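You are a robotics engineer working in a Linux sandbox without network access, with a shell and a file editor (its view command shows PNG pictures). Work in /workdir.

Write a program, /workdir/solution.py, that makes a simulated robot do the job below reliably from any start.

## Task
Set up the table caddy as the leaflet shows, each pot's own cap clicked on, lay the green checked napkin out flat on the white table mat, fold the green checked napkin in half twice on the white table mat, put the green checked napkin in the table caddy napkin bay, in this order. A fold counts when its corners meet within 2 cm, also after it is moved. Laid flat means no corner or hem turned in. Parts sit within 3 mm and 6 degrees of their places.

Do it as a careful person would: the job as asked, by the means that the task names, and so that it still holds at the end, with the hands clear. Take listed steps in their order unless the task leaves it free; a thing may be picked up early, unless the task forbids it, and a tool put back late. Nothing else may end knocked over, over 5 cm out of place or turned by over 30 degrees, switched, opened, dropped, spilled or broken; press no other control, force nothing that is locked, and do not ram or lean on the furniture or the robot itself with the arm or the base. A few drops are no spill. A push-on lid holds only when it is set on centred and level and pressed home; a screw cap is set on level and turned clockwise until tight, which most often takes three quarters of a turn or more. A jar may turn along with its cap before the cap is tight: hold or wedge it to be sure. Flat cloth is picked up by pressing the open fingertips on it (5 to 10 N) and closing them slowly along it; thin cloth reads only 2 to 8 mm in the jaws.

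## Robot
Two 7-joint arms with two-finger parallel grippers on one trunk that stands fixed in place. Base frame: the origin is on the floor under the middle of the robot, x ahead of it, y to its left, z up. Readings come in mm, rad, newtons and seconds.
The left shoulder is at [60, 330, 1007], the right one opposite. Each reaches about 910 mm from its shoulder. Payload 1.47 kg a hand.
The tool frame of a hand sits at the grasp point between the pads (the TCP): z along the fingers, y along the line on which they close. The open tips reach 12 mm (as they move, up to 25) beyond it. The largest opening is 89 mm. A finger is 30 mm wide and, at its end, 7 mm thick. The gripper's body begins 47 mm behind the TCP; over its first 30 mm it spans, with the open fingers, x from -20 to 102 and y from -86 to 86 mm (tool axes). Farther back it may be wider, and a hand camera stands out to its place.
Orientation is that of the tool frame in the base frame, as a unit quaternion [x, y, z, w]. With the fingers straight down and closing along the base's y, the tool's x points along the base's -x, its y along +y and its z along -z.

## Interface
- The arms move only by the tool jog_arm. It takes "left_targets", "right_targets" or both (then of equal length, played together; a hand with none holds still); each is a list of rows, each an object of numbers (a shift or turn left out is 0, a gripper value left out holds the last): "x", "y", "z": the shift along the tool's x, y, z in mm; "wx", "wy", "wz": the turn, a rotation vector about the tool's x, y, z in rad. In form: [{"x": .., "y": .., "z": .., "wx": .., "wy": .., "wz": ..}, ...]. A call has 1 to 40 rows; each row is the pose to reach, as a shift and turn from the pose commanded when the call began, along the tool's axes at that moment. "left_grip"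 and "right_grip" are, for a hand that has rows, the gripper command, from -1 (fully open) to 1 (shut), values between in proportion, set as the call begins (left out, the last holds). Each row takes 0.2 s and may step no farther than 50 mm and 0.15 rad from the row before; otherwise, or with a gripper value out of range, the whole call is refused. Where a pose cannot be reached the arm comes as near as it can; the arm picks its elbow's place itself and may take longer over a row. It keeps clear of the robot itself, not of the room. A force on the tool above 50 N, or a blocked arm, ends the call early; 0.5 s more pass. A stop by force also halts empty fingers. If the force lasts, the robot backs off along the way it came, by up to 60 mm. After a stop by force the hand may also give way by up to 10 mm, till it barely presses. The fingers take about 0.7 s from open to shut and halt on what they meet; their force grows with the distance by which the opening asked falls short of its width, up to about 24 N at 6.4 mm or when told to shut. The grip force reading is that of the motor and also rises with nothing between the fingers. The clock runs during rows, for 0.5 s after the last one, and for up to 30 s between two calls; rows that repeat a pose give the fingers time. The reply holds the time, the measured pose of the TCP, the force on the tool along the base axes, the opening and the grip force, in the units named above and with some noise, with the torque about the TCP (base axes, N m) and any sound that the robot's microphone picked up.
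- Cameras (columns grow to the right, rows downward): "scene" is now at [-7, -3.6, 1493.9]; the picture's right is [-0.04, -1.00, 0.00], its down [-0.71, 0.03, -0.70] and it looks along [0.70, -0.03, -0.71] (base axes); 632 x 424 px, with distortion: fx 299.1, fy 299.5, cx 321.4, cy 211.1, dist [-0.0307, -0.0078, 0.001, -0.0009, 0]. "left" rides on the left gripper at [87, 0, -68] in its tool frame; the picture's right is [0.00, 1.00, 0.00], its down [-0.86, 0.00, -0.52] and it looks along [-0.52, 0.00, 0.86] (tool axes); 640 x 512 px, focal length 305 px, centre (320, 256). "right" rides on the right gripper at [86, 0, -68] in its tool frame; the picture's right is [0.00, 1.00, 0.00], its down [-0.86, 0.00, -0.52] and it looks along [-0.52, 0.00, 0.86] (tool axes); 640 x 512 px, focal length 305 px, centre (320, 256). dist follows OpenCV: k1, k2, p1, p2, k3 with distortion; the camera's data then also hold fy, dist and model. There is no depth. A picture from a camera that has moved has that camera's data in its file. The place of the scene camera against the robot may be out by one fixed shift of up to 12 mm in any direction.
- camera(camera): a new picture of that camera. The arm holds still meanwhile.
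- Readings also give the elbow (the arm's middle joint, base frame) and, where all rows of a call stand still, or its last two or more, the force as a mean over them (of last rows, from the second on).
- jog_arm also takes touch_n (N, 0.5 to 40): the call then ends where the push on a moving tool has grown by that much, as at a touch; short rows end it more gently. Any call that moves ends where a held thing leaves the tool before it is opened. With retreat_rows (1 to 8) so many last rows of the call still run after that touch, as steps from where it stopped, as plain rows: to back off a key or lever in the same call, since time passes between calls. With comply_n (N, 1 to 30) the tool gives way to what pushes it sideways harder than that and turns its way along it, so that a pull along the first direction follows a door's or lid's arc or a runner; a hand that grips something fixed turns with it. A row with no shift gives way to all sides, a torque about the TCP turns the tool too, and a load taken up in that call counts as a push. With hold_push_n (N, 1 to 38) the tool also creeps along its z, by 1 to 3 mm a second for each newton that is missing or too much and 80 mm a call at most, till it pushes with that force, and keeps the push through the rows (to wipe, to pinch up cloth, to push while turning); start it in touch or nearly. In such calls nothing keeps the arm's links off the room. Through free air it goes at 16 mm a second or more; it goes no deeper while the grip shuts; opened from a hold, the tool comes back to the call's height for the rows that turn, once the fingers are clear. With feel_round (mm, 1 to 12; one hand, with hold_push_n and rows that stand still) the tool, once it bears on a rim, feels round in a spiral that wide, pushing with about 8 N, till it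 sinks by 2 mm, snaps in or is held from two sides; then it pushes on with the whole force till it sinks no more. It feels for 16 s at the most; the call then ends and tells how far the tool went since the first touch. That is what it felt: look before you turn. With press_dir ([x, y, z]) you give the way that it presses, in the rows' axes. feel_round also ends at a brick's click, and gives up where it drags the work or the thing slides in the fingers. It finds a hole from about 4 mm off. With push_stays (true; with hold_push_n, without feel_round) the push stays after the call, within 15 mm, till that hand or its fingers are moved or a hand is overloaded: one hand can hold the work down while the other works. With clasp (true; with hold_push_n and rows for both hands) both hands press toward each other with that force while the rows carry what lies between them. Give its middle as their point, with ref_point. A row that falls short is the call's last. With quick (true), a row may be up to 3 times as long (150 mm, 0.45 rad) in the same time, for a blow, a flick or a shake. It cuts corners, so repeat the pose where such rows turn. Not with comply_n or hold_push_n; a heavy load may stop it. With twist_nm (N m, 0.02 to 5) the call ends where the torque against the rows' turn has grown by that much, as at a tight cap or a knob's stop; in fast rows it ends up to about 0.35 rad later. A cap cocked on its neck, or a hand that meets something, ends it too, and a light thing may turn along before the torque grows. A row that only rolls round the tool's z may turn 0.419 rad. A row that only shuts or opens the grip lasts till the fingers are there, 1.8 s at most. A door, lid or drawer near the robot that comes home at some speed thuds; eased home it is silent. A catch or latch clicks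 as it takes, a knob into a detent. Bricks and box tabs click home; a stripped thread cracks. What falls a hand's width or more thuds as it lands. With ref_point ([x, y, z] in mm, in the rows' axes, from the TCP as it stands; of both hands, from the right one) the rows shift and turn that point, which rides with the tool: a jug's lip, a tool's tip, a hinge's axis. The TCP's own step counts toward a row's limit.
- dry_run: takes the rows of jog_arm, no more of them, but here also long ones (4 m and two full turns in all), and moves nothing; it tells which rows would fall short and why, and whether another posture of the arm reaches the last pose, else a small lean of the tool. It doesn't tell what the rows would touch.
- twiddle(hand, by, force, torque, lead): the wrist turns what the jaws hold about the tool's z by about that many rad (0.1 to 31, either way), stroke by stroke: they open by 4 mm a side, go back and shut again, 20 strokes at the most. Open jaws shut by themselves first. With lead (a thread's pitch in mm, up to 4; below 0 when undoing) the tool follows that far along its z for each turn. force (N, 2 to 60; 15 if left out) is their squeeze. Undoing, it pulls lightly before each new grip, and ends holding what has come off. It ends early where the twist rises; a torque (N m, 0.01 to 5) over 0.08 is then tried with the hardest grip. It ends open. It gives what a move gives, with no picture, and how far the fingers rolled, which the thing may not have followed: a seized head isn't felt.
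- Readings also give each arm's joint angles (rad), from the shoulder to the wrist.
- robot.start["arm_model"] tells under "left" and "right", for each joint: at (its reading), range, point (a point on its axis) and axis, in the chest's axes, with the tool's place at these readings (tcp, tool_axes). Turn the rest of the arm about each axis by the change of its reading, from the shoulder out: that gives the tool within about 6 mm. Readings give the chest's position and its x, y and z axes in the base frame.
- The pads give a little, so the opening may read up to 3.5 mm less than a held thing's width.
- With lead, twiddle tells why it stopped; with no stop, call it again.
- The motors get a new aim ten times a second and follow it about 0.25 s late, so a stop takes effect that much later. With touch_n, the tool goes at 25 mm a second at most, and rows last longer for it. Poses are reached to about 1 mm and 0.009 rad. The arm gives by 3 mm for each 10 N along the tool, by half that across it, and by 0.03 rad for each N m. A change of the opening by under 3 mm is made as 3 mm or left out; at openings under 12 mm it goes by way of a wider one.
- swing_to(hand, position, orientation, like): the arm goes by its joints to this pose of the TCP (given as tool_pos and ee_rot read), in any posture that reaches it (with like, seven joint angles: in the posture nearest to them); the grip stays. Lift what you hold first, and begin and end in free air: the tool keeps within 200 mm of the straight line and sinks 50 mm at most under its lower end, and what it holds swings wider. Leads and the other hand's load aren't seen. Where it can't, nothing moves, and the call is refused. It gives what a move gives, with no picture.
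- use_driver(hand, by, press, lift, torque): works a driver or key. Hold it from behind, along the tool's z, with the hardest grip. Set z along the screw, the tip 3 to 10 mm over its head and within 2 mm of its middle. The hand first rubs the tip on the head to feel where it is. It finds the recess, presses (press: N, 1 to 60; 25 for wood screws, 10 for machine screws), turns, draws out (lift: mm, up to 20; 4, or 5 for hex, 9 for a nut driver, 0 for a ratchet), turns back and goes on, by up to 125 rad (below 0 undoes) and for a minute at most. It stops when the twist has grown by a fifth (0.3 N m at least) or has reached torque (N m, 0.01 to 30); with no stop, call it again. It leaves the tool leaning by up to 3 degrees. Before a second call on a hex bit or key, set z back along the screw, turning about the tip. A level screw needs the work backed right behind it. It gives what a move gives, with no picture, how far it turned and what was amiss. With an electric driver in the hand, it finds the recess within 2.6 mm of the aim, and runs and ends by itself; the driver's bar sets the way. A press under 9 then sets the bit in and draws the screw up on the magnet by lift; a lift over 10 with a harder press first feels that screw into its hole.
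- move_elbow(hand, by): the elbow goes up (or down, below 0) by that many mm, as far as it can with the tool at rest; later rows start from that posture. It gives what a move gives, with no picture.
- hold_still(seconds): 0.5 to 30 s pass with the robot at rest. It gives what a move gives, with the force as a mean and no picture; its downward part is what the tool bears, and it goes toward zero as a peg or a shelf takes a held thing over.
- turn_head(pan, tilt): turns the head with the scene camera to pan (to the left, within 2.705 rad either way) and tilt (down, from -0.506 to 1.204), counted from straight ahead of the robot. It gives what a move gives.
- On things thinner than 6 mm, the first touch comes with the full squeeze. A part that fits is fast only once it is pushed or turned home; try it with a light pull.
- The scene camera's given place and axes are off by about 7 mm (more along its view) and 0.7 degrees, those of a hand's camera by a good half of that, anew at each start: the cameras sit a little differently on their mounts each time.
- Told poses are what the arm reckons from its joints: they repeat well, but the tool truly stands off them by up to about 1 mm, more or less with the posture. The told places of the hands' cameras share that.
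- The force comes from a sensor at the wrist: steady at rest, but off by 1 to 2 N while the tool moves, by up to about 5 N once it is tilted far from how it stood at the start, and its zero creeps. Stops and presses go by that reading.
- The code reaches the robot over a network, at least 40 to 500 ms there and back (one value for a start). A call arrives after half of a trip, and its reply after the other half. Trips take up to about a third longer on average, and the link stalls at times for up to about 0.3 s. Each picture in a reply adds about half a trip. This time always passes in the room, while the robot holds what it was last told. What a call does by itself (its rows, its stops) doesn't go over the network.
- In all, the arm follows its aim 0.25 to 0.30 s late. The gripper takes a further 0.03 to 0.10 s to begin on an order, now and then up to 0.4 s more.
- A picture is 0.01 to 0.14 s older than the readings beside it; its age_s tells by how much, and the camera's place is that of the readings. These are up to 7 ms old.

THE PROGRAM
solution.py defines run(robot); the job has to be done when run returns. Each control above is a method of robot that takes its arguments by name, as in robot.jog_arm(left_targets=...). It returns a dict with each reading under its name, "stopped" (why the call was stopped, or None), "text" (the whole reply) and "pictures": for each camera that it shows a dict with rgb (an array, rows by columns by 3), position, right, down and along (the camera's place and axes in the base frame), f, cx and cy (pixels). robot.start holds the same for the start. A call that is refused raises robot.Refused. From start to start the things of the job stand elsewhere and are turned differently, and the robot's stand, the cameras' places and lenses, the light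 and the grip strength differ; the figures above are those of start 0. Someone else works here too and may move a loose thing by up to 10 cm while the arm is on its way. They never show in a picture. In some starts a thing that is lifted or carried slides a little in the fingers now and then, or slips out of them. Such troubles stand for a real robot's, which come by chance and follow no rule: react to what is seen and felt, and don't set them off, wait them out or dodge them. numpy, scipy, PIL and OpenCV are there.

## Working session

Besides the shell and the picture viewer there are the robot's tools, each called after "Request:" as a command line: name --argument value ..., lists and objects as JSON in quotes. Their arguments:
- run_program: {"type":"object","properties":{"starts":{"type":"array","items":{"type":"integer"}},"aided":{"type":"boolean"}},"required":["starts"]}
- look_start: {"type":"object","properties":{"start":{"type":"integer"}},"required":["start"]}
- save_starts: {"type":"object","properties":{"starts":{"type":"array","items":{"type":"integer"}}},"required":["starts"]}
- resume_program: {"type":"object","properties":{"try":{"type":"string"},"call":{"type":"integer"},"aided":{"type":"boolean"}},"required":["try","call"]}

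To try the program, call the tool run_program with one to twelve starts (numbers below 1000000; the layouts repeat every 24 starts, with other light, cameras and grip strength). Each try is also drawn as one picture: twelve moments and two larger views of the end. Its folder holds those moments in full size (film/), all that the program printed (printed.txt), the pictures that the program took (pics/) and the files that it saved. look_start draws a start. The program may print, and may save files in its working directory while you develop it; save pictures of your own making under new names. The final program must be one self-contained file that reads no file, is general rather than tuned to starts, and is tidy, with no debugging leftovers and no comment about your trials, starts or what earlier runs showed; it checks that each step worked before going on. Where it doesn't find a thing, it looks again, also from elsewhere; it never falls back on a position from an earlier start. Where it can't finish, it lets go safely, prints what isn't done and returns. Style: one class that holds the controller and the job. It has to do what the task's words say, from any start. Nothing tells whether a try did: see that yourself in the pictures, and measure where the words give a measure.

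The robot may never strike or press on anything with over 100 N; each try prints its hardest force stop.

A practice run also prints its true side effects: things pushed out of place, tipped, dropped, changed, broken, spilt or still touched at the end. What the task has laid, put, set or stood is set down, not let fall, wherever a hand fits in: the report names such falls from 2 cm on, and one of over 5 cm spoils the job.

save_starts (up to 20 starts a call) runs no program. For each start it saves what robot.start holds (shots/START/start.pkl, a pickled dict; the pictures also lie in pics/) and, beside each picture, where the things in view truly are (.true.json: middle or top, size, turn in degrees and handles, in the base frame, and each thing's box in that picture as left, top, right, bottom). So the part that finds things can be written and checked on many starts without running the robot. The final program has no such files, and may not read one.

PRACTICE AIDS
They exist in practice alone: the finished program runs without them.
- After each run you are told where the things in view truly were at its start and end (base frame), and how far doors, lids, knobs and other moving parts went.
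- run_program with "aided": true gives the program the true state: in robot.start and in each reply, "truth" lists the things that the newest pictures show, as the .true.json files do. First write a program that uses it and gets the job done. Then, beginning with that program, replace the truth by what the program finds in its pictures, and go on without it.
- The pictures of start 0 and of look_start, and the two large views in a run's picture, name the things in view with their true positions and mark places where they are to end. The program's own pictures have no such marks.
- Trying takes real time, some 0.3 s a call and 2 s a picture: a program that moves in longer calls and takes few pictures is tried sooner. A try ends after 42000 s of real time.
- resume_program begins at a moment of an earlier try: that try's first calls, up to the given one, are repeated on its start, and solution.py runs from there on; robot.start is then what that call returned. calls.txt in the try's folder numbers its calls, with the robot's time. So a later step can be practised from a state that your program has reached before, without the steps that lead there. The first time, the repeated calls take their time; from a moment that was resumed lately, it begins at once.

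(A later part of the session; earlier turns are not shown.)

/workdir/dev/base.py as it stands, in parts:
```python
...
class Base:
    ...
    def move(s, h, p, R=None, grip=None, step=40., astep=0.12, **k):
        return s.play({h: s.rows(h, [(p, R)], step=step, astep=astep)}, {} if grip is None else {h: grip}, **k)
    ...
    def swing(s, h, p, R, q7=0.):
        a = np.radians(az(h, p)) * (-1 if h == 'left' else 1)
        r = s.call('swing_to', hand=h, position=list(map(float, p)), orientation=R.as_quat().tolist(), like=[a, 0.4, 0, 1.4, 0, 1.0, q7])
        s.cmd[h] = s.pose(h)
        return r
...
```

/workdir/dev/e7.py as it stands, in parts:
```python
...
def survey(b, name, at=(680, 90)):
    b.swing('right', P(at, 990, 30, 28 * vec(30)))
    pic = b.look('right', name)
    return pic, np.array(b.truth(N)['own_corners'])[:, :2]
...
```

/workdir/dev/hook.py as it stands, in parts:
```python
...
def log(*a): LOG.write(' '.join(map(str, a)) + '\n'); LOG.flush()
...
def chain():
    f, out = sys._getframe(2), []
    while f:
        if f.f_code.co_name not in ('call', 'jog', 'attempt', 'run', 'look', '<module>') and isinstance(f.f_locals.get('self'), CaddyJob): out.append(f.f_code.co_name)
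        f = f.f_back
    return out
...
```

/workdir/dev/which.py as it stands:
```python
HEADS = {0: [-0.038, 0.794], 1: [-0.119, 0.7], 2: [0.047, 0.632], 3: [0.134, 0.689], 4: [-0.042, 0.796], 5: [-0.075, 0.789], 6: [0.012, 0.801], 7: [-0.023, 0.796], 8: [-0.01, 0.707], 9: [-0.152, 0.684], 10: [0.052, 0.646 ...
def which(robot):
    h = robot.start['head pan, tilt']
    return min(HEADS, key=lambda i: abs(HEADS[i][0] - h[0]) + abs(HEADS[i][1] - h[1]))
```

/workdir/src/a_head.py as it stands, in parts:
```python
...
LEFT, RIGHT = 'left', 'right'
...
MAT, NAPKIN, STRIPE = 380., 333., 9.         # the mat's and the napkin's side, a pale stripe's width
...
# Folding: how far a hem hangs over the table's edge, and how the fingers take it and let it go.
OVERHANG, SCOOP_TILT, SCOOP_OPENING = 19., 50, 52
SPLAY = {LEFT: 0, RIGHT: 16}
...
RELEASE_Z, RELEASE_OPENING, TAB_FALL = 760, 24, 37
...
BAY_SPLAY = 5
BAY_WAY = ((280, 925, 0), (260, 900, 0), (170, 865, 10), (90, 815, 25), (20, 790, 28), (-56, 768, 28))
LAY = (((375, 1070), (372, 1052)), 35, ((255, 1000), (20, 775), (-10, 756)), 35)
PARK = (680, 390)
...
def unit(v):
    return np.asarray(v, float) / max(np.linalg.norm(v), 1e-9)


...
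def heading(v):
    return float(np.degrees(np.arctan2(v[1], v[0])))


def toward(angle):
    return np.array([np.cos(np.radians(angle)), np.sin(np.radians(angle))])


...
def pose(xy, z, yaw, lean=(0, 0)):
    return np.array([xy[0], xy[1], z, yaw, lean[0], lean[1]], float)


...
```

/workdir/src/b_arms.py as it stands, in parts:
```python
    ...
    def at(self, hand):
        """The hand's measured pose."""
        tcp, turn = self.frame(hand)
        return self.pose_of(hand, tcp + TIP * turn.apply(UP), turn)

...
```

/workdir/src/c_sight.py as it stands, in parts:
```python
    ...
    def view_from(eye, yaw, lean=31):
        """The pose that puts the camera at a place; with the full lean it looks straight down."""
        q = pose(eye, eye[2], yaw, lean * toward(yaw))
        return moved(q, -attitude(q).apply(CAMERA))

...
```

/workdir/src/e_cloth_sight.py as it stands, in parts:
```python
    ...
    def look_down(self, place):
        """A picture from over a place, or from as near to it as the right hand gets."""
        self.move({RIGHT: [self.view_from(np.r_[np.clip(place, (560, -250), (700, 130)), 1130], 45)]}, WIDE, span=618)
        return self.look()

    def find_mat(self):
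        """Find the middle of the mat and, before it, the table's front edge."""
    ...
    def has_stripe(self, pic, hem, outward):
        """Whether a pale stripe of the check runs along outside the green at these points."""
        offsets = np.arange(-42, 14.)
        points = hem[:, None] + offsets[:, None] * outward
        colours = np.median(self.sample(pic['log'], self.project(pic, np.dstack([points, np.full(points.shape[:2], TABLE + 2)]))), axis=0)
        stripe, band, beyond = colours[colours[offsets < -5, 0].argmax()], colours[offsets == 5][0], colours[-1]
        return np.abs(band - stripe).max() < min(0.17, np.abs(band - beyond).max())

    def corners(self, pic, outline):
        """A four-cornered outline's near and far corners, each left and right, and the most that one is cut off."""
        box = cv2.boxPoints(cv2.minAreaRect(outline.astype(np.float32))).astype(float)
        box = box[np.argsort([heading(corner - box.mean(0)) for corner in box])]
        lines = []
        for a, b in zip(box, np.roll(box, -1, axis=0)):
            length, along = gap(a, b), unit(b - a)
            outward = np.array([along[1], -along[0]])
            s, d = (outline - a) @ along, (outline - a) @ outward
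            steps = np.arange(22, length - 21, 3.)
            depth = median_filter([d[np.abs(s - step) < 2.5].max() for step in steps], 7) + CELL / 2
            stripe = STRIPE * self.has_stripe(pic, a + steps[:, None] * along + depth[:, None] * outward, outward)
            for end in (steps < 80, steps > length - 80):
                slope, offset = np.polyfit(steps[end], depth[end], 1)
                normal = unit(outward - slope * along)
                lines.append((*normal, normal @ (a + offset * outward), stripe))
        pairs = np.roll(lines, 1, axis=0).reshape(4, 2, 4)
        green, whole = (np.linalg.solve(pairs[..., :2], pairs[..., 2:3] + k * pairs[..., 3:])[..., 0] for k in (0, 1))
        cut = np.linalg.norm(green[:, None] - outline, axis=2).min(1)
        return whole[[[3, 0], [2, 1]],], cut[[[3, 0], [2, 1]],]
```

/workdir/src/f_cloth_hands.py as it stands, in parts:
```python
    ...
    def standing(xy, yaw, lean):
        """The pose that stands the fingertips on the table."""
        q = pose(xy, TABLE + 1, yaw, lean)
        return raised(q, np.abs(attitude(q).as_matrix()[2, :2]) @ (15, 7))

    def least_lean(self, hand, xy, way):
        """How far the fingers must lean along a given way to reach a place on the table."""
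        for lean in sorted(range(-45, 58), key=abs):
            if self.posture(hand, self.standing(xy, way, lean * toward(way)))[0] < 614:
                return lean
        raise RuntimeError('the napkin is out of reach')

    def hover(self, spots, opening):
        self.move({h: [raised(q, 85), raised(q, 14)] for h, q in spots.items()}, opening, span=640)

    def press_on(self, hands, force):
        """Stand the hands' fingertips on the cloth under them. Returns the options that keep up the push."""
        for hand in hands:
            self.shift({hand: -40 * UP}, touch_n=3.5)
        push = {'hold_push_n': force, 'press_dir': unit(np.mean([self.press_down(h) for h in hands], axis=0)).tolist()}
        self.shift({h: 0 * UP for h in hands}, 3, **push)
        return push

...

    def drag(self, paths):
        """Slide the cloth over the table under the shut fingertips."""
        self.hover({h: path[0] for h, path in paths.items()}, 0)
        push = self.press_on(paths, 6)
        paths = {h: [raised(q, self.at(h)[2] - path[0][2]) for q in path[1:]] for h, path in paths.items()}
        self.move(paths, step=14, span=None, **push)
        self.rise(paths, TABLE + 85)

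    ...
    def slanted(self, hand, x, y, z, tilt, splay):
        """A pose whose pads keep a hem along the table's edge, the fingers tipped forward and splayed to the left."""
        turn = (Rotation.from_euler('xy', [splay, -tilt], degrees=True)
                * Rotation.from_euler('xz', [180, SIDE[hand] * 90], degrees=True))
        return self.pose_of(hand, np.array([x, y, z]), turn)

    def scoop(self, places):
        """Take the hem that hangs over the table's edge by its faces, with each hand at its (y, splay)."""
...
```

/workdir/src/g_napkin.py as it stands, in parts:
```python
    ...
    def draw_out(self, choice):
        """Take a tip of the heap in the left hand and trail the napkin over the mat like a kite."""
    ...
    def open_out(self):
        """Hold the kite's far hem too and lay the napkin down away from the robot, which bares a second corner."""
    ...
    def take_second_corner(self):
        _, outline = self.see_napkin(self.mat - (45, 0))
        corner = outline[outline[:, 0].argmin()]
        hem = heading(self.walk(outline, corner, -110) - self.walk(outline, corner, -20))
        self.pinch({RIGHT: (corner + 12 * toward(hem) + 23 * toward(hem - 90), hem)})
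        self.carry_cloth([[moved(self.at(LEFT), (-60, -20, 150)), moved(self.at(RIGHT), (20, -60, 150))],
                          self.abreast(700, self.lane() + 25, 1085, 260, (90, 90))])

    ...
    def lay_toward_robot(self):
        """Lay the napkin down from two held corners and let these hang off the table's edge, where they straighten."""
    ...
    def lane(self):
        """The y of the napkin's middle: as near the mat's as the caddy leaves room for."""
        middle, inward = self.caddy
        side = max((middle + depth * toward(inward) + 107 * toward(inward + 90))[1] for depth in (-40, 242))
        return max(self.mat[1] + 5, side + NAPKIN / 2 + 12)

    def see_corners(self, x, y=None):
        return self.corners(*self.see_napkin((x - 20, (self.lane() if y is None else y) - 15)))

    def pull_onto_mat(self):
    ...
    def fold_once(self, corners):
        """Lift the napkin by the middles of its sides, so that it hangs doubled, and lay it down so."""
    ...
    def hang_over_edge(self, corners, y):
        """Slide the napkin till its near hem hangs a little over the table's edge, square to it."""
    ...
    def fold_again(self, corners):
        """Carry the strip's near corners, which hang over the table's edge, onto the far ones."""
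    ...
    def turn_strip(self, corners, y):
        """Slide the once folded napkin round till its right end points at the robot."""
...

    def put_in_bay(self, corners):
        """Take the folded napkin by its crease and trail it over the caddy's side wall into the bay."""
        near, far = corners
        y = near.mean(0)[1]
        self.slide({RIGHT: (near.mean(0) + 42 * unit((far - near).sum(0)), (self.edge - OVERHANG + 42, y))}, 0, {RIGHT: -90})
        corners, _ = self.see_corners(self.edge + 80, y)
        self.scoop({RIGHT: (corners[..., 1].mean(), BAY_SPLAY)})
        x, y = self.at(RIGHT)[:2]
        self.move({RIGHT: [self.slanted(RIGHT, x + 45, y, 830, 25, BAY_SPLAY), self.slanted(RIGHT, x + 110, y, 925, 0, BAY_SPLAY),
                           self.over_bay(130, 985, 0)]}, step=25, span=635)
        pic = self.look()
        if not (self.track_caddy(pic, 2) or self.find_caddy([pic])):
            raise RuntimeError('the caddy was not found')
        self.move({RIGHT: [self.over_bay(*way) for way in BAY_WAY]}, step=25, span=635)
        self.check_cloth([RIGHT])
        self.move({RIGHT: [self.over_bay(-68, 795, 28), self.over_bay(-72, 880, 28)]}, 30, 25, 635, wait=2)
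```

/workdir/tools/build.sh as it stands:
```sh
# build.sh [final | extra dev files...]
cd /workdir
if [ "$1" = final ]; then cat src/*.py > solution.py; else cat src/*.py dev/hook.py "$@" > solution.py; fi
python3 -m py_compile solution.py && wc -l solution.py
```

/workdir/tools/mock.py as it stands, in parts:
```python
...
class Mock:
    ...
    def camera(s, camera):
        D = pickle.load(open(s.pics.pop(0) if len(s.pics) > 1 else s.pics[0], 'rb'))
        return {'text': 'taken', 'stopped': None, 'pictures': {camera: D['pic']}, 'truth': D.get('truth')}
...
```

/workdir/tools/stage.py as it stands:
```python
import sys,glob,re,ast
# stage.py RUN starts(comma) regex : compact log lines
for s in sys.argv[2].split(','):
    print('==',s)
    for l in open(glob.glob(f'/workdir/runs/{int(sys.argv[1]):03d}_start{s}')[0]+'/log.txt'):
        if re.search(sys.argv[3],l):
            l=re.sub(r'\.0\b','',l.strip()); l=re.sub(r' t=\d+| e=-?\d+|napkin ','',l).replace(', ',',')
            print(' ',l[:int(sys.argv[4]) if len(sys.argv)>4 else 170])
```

View /workdir/view/a.png

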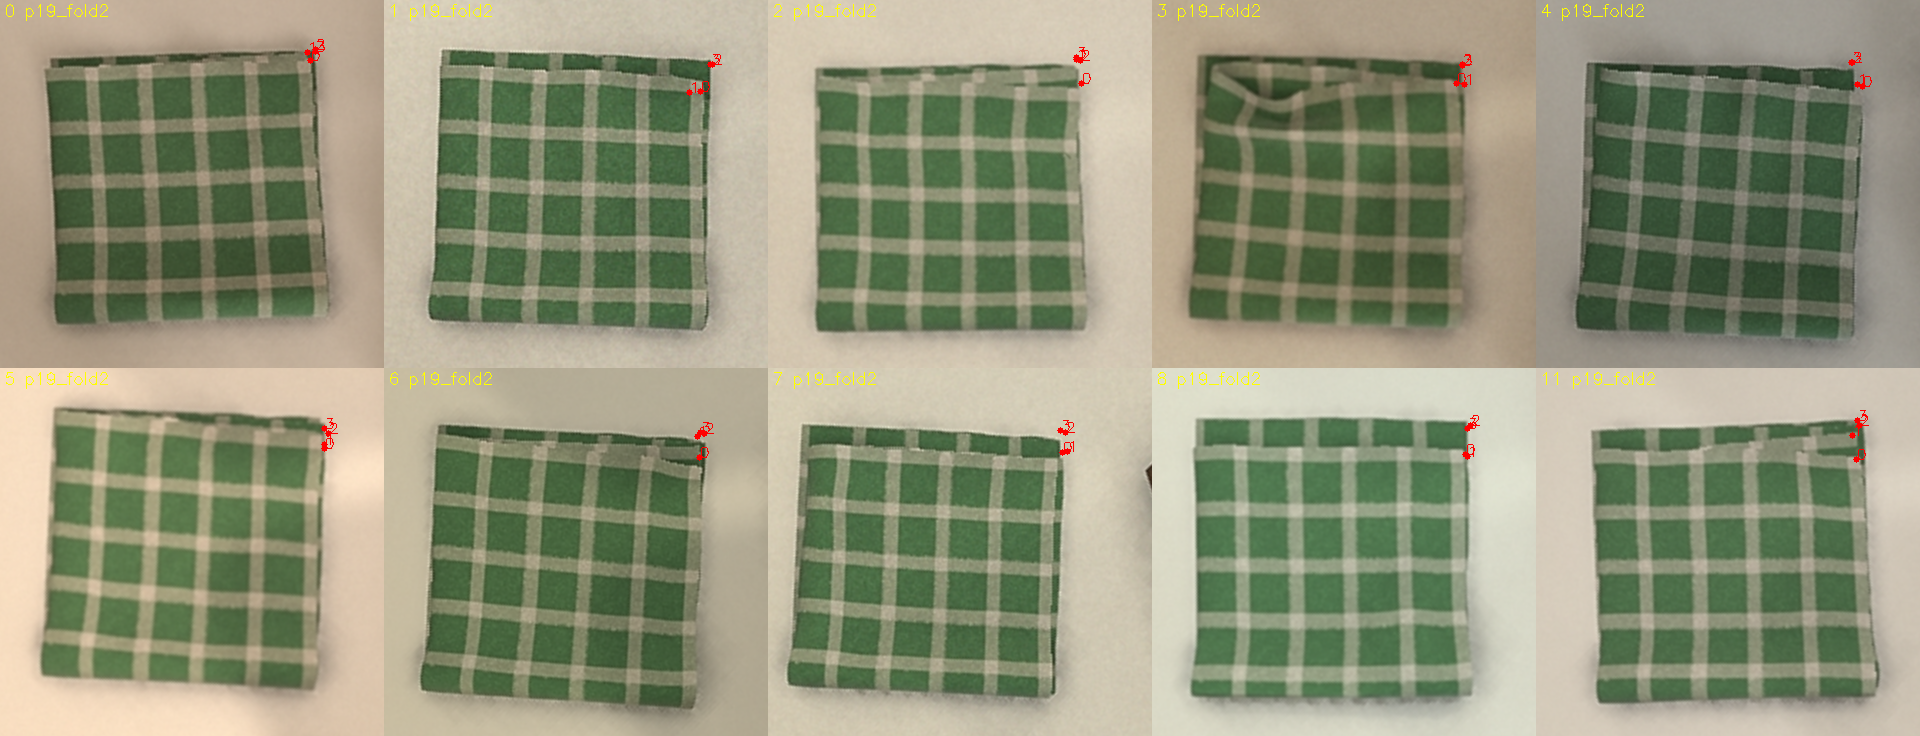

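```bash
cd /workdir && python3 tools/stage.py 24 9,10 '.' 170 | grep -A40 -E '^==|kite' | grep -v -E 'survey|find_mat|mount|caddy|File|\^\^|MAT' | cut -c1-170 | tail -62; python3 tools/multi.py 24 6 0.62 490,950,-130,450 kite mid
```

```text
== 9
  VAR 9 lay 1 0 19 759 14
  #1 swing l[680,390,900,0,0,0] w=88.8 Fz=-0.2
  #2 swing r[651,-315,937,-70,11,-29] w=88.8 Fz=-0.9
  #9 move<look_down r[643,60,1007,45,22,22] w=88.8 Fz=0.1
  look p04_look_down after #10
  #11 move<look_down r[682,112,1007,45,22,22] w=88.8 Fz=-0.4
  look p05_look_down after #12
  look_down [[692,364,741],[604,409,741],[657,300,741],[834,322,741]] 0.25 806
  #13 move<draw_out r[599,-329,959,0,-3,0] w=88.8 Fz=-0.1
  #14 move<hover l[818,315,758,-4,16,-1] w=43.6 Fz=-0.7
  #15 shift<press_on l[818,315,745,-4,16,-1] w=43.6 Fz=0.5
  #16 shift<press_on l[820,315,745,-4,16,-2] w=44 Fz=6
  #17 shift<pinch l[821,314,746,-4,16,-2] w=10.4 Fz=6.8
  #18 shift<pinch l[819,316,763,-4,16,-1] w=2.4 Fz=0
  #19 move<draw_out l[661,371,772,60,0,0] w=2.4 Fz=-0.3
  #20 move<look_down r[643,79,1007,45,22,22] w=88.8 Fz=-0.2
  look p06_kite after #21
  kite [[646,151,742],[567,-18,741],[635,162,741],[667,382,765]] 0.44 814
  #22 move<hover r[645,34,756,31,0,0] w=50 Fz=0.2
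  #23 shift<press_on r[645,33,741,31,0,0] w=50 Fz=0.7
  #24 shift<press_on r[646,35,740,31,0,1] w=50.4 Fz=5.9
  #25 shift<pinch r[646,36,743,32,0,1] w=10 Fz=6.2
  #26 shift<pinch r[645,34,761,32,0,0] w=10 Fz=-0.2
  #27 move<carry_cloth l[610,284,1049,30,-1,0] w=2.4 Fz=-1.1 r[608,-7,1050,10,7,4] w=10 Fz=-0.4
  #28 shift<stretch l[611,341,1050,30,-1,0] w=2.4 Fz=-0.5 r[609,-64,1051,10,7,4] w=0 Fz=-0.2 ! stopped in row 11 (right hand): the held thing left the tool; the commanded
  Traceback (most recent call last):
  try: main(job)
  job.draw_out(0); job.tag = 'kite'; job.open_out(); job.tag = 'mid'; job.take_second_corner()
  apart = self.stretch(420) - 8
  self.check_cloth(HANDS)
  cc(hands)
  raise RuntimeError('the is not in the fingers')
  RuntimeError: the is not in the fingers
== 10
  VAR 10 lay 2 1 22 760 24
  #1 swing l[680,390,900,0,0,0] w=88.8 Fz=0.5
  #2 swing r[651,-317,938,-70,11,-29] w=88.8 Fz=0
  #9 move<look_down r[642,61,1005,45,22,22] w=88.8 Fz=0.2
  look p04_look_down after #10
  #11 move<look_down r[681,113,1008,45,22,22] w=88.8 Fz=0.1
  look p05_look_down after #12
  look_down [[692,364,741],[604,409,741],[657,300,741],[834,322,741]] 0.25 806
  #13 move<draw_out r[601,-329,960,0,-3,0] w=88.8 Fz=0.2
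  #14 move<hover l[820,310,760,-8,16,-3] w=44.4 Fz=-0.7
  #15 shift<press_on l[821,310,745,-8,16,-3] w=44.4 Fz=0.4
  #16 shift<press_on l[822,309,744,-8,17,-3] w=44.9 Fz=6.7
  #17 shift<pinch l[822,309,746,-8,17,-3] w=2.1 Fz=6.7
  #18 shift<pinch l[820,311,763,-8,16,-2] w=2.1 Fz=-0.9
  #19 move<draw_out l[662,372,770,60,0,0] w=2.1 Fz=0
  #20 move<look_down r[642,77,1007,45,22,22] w=88.8 Fz=0.1
  look p06_kite after #21
  kite [[627,151,743],[741,-30,741],[649,181,741],[664,377,764]] 0.48 791
  Traceback (most recent call last):
  try: main(job)
  job.draw_out(0); job.tag = 'kite'; job.open_out(); job.tag = 'mid'; job.take_second_corner()
  self.pinch({RIGHT: (self.walk(outline,tail,max(80,straight - 35)) + 15 * inward,heading(along))},50)
  self.hover({h: self.standing(xy,yaw,self.least_lean(h,xy,yaw) * toward(yaw))
  raise RuntimeError('the is out of reach')
  RuntimeError: the is out of reach
```

View /workdir/view/a.png

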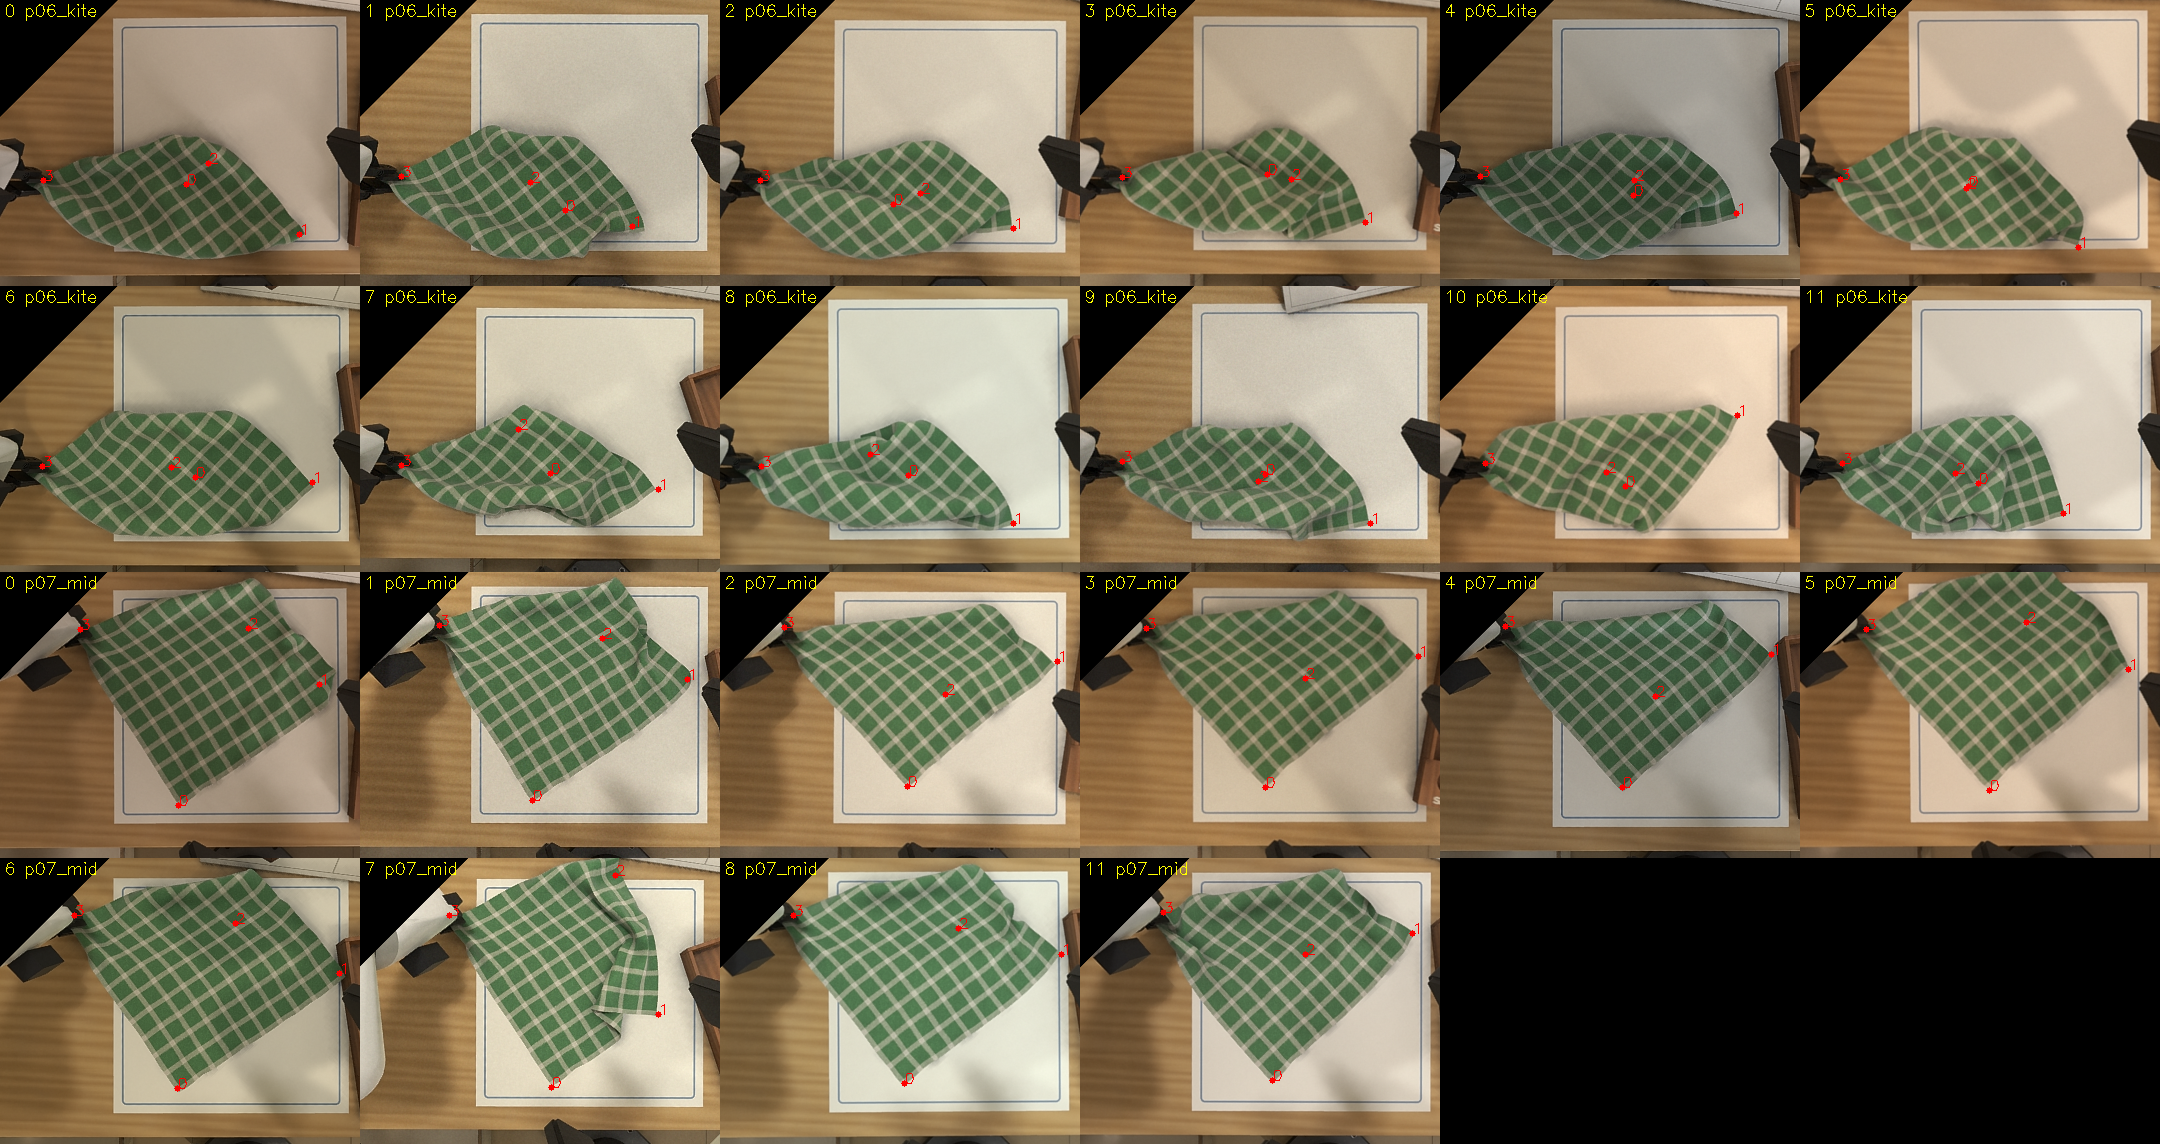

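```bash
cd /workdir
cat tools/offline.py; grep -h MAT runs/024_*/log.txt runs/023_*/log.txt | cut -c1-70; grep -h "^   caddy" runs/024_*/log.txt | cut -c1-60 | awk 'NR%2==0'; cat tools/mock.py | head -70
```

```text
"""job = offline.job(); pic = offline.pic(job, pkl)"""
import sys, os, glob, pickle, numpy as np, types
from scipy.spatial.transform import Rotation
np.set_printoptions(precision=1, suppress=True, linewidth=200, legacy='1.25')
G = {}; exec(''.join(open(f).read() for f in sorted(glob.glob('/workdir/src/*.py'))), G)
def job():
    j = G['CaddyJob'](types.SimpleNamespace(start={})); j.edge = 505.; j.mat = np.array([735, 79.]); return j
def pic(j, f):
    D = pickle.load(open(f, 'rb')); j.state = dict(D['read']); j.mount = np.array(D.get('mount', np.zeros(6)))
    j.call = lambda *a, **k: {'pictures': {'right': D['pic']}}
    t = [t for t in D.get('truth') or [] if 'own_corners' in t]
    return j.look(), (t[0] if t else None)
   MAT [734.  78.] 506.25 83.0
   MAT [734.  80.] 505.25 85.0
   MAT [736.  78.] 507.75 83.0
   MAT [732.  78.] 503.75 83.0
   MAT [732.  80.] 505.25 85.0
   MAT [734.  78.] 504.25 90.10279329844391
   MAT [736.  80.] 505.25 89.22573171352884
   MAT [736.  80.] 506.75 85.0
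   MAT [734.  78.] 504.75 86.34493674784599
   MAT [736.  80.] 506.25 107.1996575984265
   MAT [734.  80.] 505.25 85.0
   MAT [736.  78.] 505.75 83.0
   MAT [736.  80.] 505.25 85.0
   MAT [736.  80.] 505.75 85.0
   MAT [736.  78.] 505.75 83.0
   MAT [732.  80.] 504.75 89.33910392675368
   MAT [736.  78.] 506.25 86.461793711637
   MAT [734.  78.] 505.25 83.0
   MAT [734.  78.] 505.75 87.12485345320455
   MAT [734.  80.] 506.25 106.091067361381
   MAT [736.  80.] 506.75 85.0
   MAT [736.  80.] 506.25 85.0
   caddy (array([ 589.1, -221.2]), -5.7934296293860825) {'wp
   caddy (array([ 598. , -259.9]), 11.328225209672183) {'wpo
   caddy (array([ 607.6, -221.3]), -1.0108945488069168) {'wp
   caddy (array([ 610.3, -244.5]), 5.784638940472476) {'wpot
   caddy (array([ 630.2, -212.3]), -8.299952908419172) {'wpo
   caddy (array([ 601.7, -200.8]), -10.342600808004974) {'wp
   caddy (array([ 614. , -226.6]), 7.408878254969707) {'wpot
   caddy (array([ 633.8, -249.4]), -0.4888003978616382) {'wp
   caddy (array([ 593.7, -231.1]), 7.811468700492071) {'wpot
   caddy (array([ 607.3, -250.3]), 18.715624457037805) {'wpo
   caddy (array([ 626.3, -242.9]), 8.127674670114928) {'wpot
   caddy (array([ 622.7, -239. ]), -3.023923153450042) {'wpo
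"""Kinematic stand-in: checks row limits and replays saved pictures. usage: mock.py START pkl..."""
import sys, os, pickle, numpy as np, runpy, tempfile
from scipy.spatial.transform import Rotation as Rot
sys.path.insert(0,'/workdir/tools'); import ik
class Refused(Exception): pass
class Mock:
    Refused = Refused
    def __init__(s, start, pics):
        s.start = pickle.load(open(f'/workdir/shots/{start}/start.pkl', 'rb')); s.pics = pics; s.n = 0
        s.start['truth'] = __import__('json').load(open(f'/workdir/shots/{start}/pics/000_scene.true.json'))['things']
        s.st = {k: v for k, v in s.start.items() if k not in ('pictures', 'truth', 'arm_model')}; s.st['text'] = 'taken'; s.st['stopped'] = None
    def follow(s, h, p, R, q=None, it=4):
        q, err, el = ik.solve(h, s.st[h + '_joint angles'] if q is None else q, np.array(p), R, it=it)
        s.st[h + '_joint angles'] = q.round(3).tolist(); s.st[h + '_elbow'] = el.round().tolist()
        if err > 3 or (h == 'left' and el[1] > 375): s.warn.append((s.n + 1, h[0], int(err), int(el[1])))
    warn = []
    def out(s): s.n += 1; return dict(s.st)
    def jog_arm(s, **k):
        for h in ('left', 'right'):
            rows = k.get(h + '_targets')
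            if not rows: continue
            assert 1 <= len(rows) <= 40
            p0 = np.array(s.st[h + '_tool_pos']); R0 = Rot.from_quat(s.st[h + '_ee_rot']); p, R = np.zeros(3), Rot.identity()
            for r in rows:
                q = np.array([r.get(a, 0) for a in 'xyz']); Q = Rot.from_rotvec([r.get(a, 0) for a in ('wx', 'wy', 'wz')])
                if np.linalg.norm(q - p) > 50 or (R.inv() * Q).magnitude() > 0.15: raise Refused(f'row too long {np.linalg.norm(q-p)} {(R.inv()*Q).magnitude()}')
                p, R = q, Q
                if not k.get('touch_n'): s.follow(h, p0 + R0.apply(p), R0 * R)
            if k.get('touch_n'): p = p * 0.3
            s.st[h + '_tool_pos'] = (p0 + R0.apply(p)).tolist(); s.st[h + '_ee_rot'] = (R0 * R).as_quat().tolist()
            if h + '_grip' in k: assert -1 <= k[h + '_grip'] <= 1; s.st[h + '_grip_width'] = max(2., (1 - k[h + '_grip']) * 44.5)
        s.st['time'] = round(s.st['time'] + 0.5 + 0.2 * len(rows or k.get('left_targets')), 1)
        return s.out()
    def swing_to(s, hand, position, orientation, like=None):
        s.follow(hand, position, Rot.from_quat(orientation), like, 40)
        s.st[hand + '_tool_pos'] = list(position); s.st[hand + '_ee_rot'] = list(orientation); s.st['time'] += 2; return s.out()
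    def camera(s, camera):
        D = pickle.load(open(s.pics.pop(0) if len(s.pics) > 1 else s.pics[0], 'rb'))
        return {'text': 'taken', 'stopped': None, 'pictures': {camera: D['pic']}, 'truth': D.get('truth')}
    def hold_still(s, seconds): return s.out()
    def turn_head(s, pan, tilt): return s.out()
    def move_elbow(s, hand, by): return s.out()
if __name__ == '__main__':
    pics = [os.path.abspath(p) for p in sys.argv[2:]]; os.chdir(tempfile.mkdtemp())
    m = Mock(int(sys.argv[1]), pics); runpy.run_path('/workdir/solution.py')['run'](m); print('ok', m.n, 'calls', m.st['time'], 's', os.getcwd(), 'warn', list({w[:2]: w for w in m.warn}.values()))
```

```bash
cd /workdir && python3 - <<'EOF'
import re
p='src/e_cloth_sight.py'; s=open(p).read()
old=s[s.index("            stripe = STRIPE * self.has_stripe("):s.index("        pairs = np.roll(lines")]
new='''            hem = a + steps[:, None] * along + depth[:, None] * outward
            for end in (steps < 80, steps > length - 80):
                slope, offset = np.polyfit(steps[end], depth[end], 1)
                normal = unit(outward - slope * along)
                lines.append((*normal, normal @ (a + offset * outward), STRIPE * self.has_stripe(pic, hem[end], outward)))
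'''
open(p,'w').write(s.replace(old,new))

p='src/f_cloth_hands.py'; s=open(p).read()
s=s.replace('''    def drag(self, paths):
        """Slide the cloth over the table under the shut fingertips."""
        self.hover({h: path[0] for h, path in paths.items()}, 0)
        push = self.press_on(paths, 6)''','''    def drag(self, paths, opening=0):
        """Slide the cloth over the table under the fingertips."""
        self.hover({h: path[0] for h, path in paths.items()}, opening)
        push = self.press_on(paths, 8 if opening else 6)''')
open(p,'w').write(s)

p='src/g_napkin.py'; s=open(p).read()
old=s[s.index("    def put_in_bay(self, corners):"):s.index("        x, y = self.at(RIGHT)[:2]\n        self.move({RIGHT: [self.slanted(RIGHT, x + 45")]
new='''    def turn_packet(self, corners, y):
        """Slide the twice folded napkin half way round, till its hems hang a little over the table's edge."""
        near, far = corners
        way = heading(near[0] - near[1]) - 90
        hems = near.mean(0) + np.mean((far - near) @ toward(way)) * toward(way)
        start, pivot = hems - HOLD * toward(way), np.array([self.edge + 135, y])
        path = [self.standing(start, way, self.least_lean(RIGHT, start, way) * toward(way))]
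        path += [self.standing(pivot + (NAPKIN / 4 - HOLD) * toward(yaw), yaw, (0, 0)) for yaw in np.linspace(way, 180, 7)]
        self.drag({RIGHT: path + [self.standing((self.edge - OVERHANG2 + HOLD, y), 180, (0, 0))]}, 76)

    def put_in_bay(self, corners):
        """Take the folded napkin by its hems and trail it over the caddy's side wall into the bay."""
        self.scoop({RIGHT: (corners[..., 1].mean(), BAY_SPLAY)})
'''
open(p,'w').write(s.replace(old,new))
p='src/a_head.py'; s=open(p).read()
s=s.replace("OVERHANG, SCOOP_TILT, SCOOP_OPENING = 19., 50, 52","OVERHANG, SCOOP_TILT, SCOOP_OPENING = 23., 50, 52\nHOLD, OVERHANG2 = 83, 23.")
s=s.replace("LAY = (((375, 1070), (372, 1052)), 35, ((255","LAY = (((375, 1070), (372, 1052)), 25, ((255")
open(p,'w').write(s)
EOF
cat > dev/c3.py <<'EOF'
# napkin alone: fold-2 offset, packet turned and taken by its hems
def shot(job, name):
    r = job.robot.camera(camera='scene'); job.n += 1
    pickle.dump({'pic': r['pictures']['scene'], 'truth': r.get('truth')}, open(f'p{job.n:02d}_{name}.pkl', 'wb'))
    t = [t for t in r.get('truth') or [] if 'own_corners' in t]
    if t: log('   napkin', name, t[0]['own_corners'], t[0]['lies_open'], t[0]['top_z'])
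def main(job):
    k = which(job.robot) % 12; G = globals()
    G['TAB_FALL'] = (28, 23, 18)[k % 3]; G['HOLD'] = (83, 60)[k // 3 % 2]; G['OVERHANG2'] = (22., 25.)[k // 6]
    log('   VAR', k, TAB_FALL, HOLD, OVERHANG2)
    job.swing(LEFT, pose((680, 390), 900, 0)); job.swing(RIGHT, job.view_from((660, -340, 1060), -70))
    job.survey()
    job.find_mat(); log('   MAT', job.mat, job.edge, job.lane())
    def see(tag, *a):
        job.tag = tag; r = job.see_corners(*a); log('   CORNERS', r[0].round().tolist(), r[1].round().tolist()); return r[0]
    cc = job.check_cloth
    def check(hands):
        who = chain()[:2]
        if who[0] in ('scoop', 'fold_again', 'put_in_bay'): shot(job, 'S' + who[0])
        cc(hands)
    job.check_cloth = check
    job.draw_out(0)
    for _ in range(3):
        try:
            job.tag = 'kite'; job.open_out(); job.tag = 'mid'; job.take_second_corner(); break
        except RuntimeError as e:
            log('   TROUBLE', e)
            x, y = job.mat - (75, 0)
            job.move({RIGHT: [pose((600, -330), 1000, 0)]}, 60)
            job.move({LEFT: [pose((x, y + 150), 1120, 65), pose((x, y - 150), 1180, 65), pose((x, y - 120), 1140, 65), pose((x, y + 20), 1080, 65), pose((x, y + 295), 770, 60)]})
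    job.lay_toward_robot(); job.tag = 'laid'; job.pull_onto_mat()
    job.fold_once(see('flat', job.mat[0]))
    y = job.lane() - 35
    job.turn_strip(see('fold1', job.mat[0] - 70), y)
    job.hang_over_edge(see('turned', job.edge + 190, y), y)
    job.fold_again(see('edge2', job.edge + 150, y))
    job.turn_packet(see('fold2', job.edge + 200, y), y)
    job.put_in_bay(see('edge', job.edge + 80, y))
    job.tag = 'end'; job.look_down(job.caddy[0] + (100, 0))
EOF
bash tools/build.sh dev/which.py dev/c3.py; R=runs/024_start0; for s in 0 4; do python3 tools/mock.py $s $R/p0[1-7]* $R/p09* $R/p10* $R/p1[4-9]* $R/p2* | tee /tmp/m.txt; tail -32 $(awk '{print $6}' /tmp/m.txt)/log.txt | cut -c1-150 | grep -v napkin | tail -$((22-s*3)); done
```

```text
1168 solution.py
ok 97 calls 193.4 s /tmp/tmp2m6sdl1s warn []
#94 t=152 swing<park l[680,390,900,0,0,0] w=24.0 Fz=0.0 e=349
#95 t=156 move<look_down r[668,14,1007,45,22,22] w=89.0 Fz=0.0 e=-338
   look p15_fold2 after #96
   CORNERS [[[661.0, 132.0], [661.0, -36.0]], [[835.0, 138.0], [817.0, -30.0]]] [[1.0, 3.0], [10.0, 1.0]]
#97 t=158 move<hover r[743,49,761,0,25,0] w=76.0 Fz=0.0 e=-210
#98 t=159 shift<press_on r[743,49,749,0,25,0] w=76.0 Fz=0.0 e=-210
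#99 t=160 shift<press_on r[743,49,749,0,25,0] w=76.0 Fz=0.0 e=-209
#100 t=168 move<drag r[567,48,743,180,0,0] w=76.0 Fz=0.0 e=-288
#101 t=169 shift<rise r[567,48,825,180,0,0] w=76.0 Fz=0.0 e=-292
#102 t=173 move<look_down r[548,14,1007,45,4,9] w=89.0 Fz=0.0 e=-311
   look p16_edge after #103
   CORNERS [[[483.0, 129.0], [491.0, -38.0]], [[650.0, 140.0], [641.0, -29.0]]] [[2.0, 1.0], [8.0, 1.0]]
#104 t=175 swing<scoop r[490,51,858,-88,50,6] w=89.0 Fz=0.0 e=-105
#105 t=176 move<scoop r[490,51,788,-88,50,6] w=52.0 Fz=0.0 e=-80
#106 t=179 move<scoop r[521,51,762,-88,50,6] w=52.0 Fz=0.0 e=-68
#107 t=179 shift<scoop r[521,51,762,-88,50,6] w=2.0 Fz=0.0 e=-68
#108 t=184 move<put_in_bay r[736,-105,985,-6,9,5] w=2.0 Fz=0.0 e=-224
   look p18_put_in_bay after #109
#110 t=189 move<put_in_bay r[716,-290,768,-5,-2,28] w=2.0 Fz=0.0 e=-325
#111 t=192 move<put_in_bay r[714,-306,880,-5,-2,28] w=30.0 Fz=0.0 e=-336
#112 t=193 move<look_down r[670,-239,1007,45,12,20] w=89.0 Fz=0.0 e=-307
   look p20_end after #113
ok 97 calls 193.4 s /tmp/tmp0g1egvi1 warn []
#104 t=175 swing<scoop r[490,51,858,-88,50,6] w=89.0 Fz=0.0 e=-105
#105 t=176 move<scoop r[490,51,788,-88,50,6] w=52.0 Fz=0.0 e=-80
#106 t=179 move<scoop r[521,51,762,-88,50,6] w=52.0 Fz=0.0 e=-68
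#107 t=179 shift<scoop r[521,51,762,-88,50,6] w=2.0 Fz=0.0 e=-68
#108 t=184 move<put_in_bay r[736,-105,985,-6,9,5] w=2.0 Fz=0.0 e=-224
   look p18_put_in_bay after #109
#110 t=189 move<put_in_bay r[716,-290,768,-5,-2,28] w=2.0 Fz=0.0 e=-325
#111 t=192 move<put_in_bay r[714,-306,880,-5,-2,28] w=30.0 Fz=0.0 e=-336
#112 t=193 move<look_down r[670,-239,1007,45,12,20] w=89.0 Fz=0.0 e=-307
   look p20_end after #113
```

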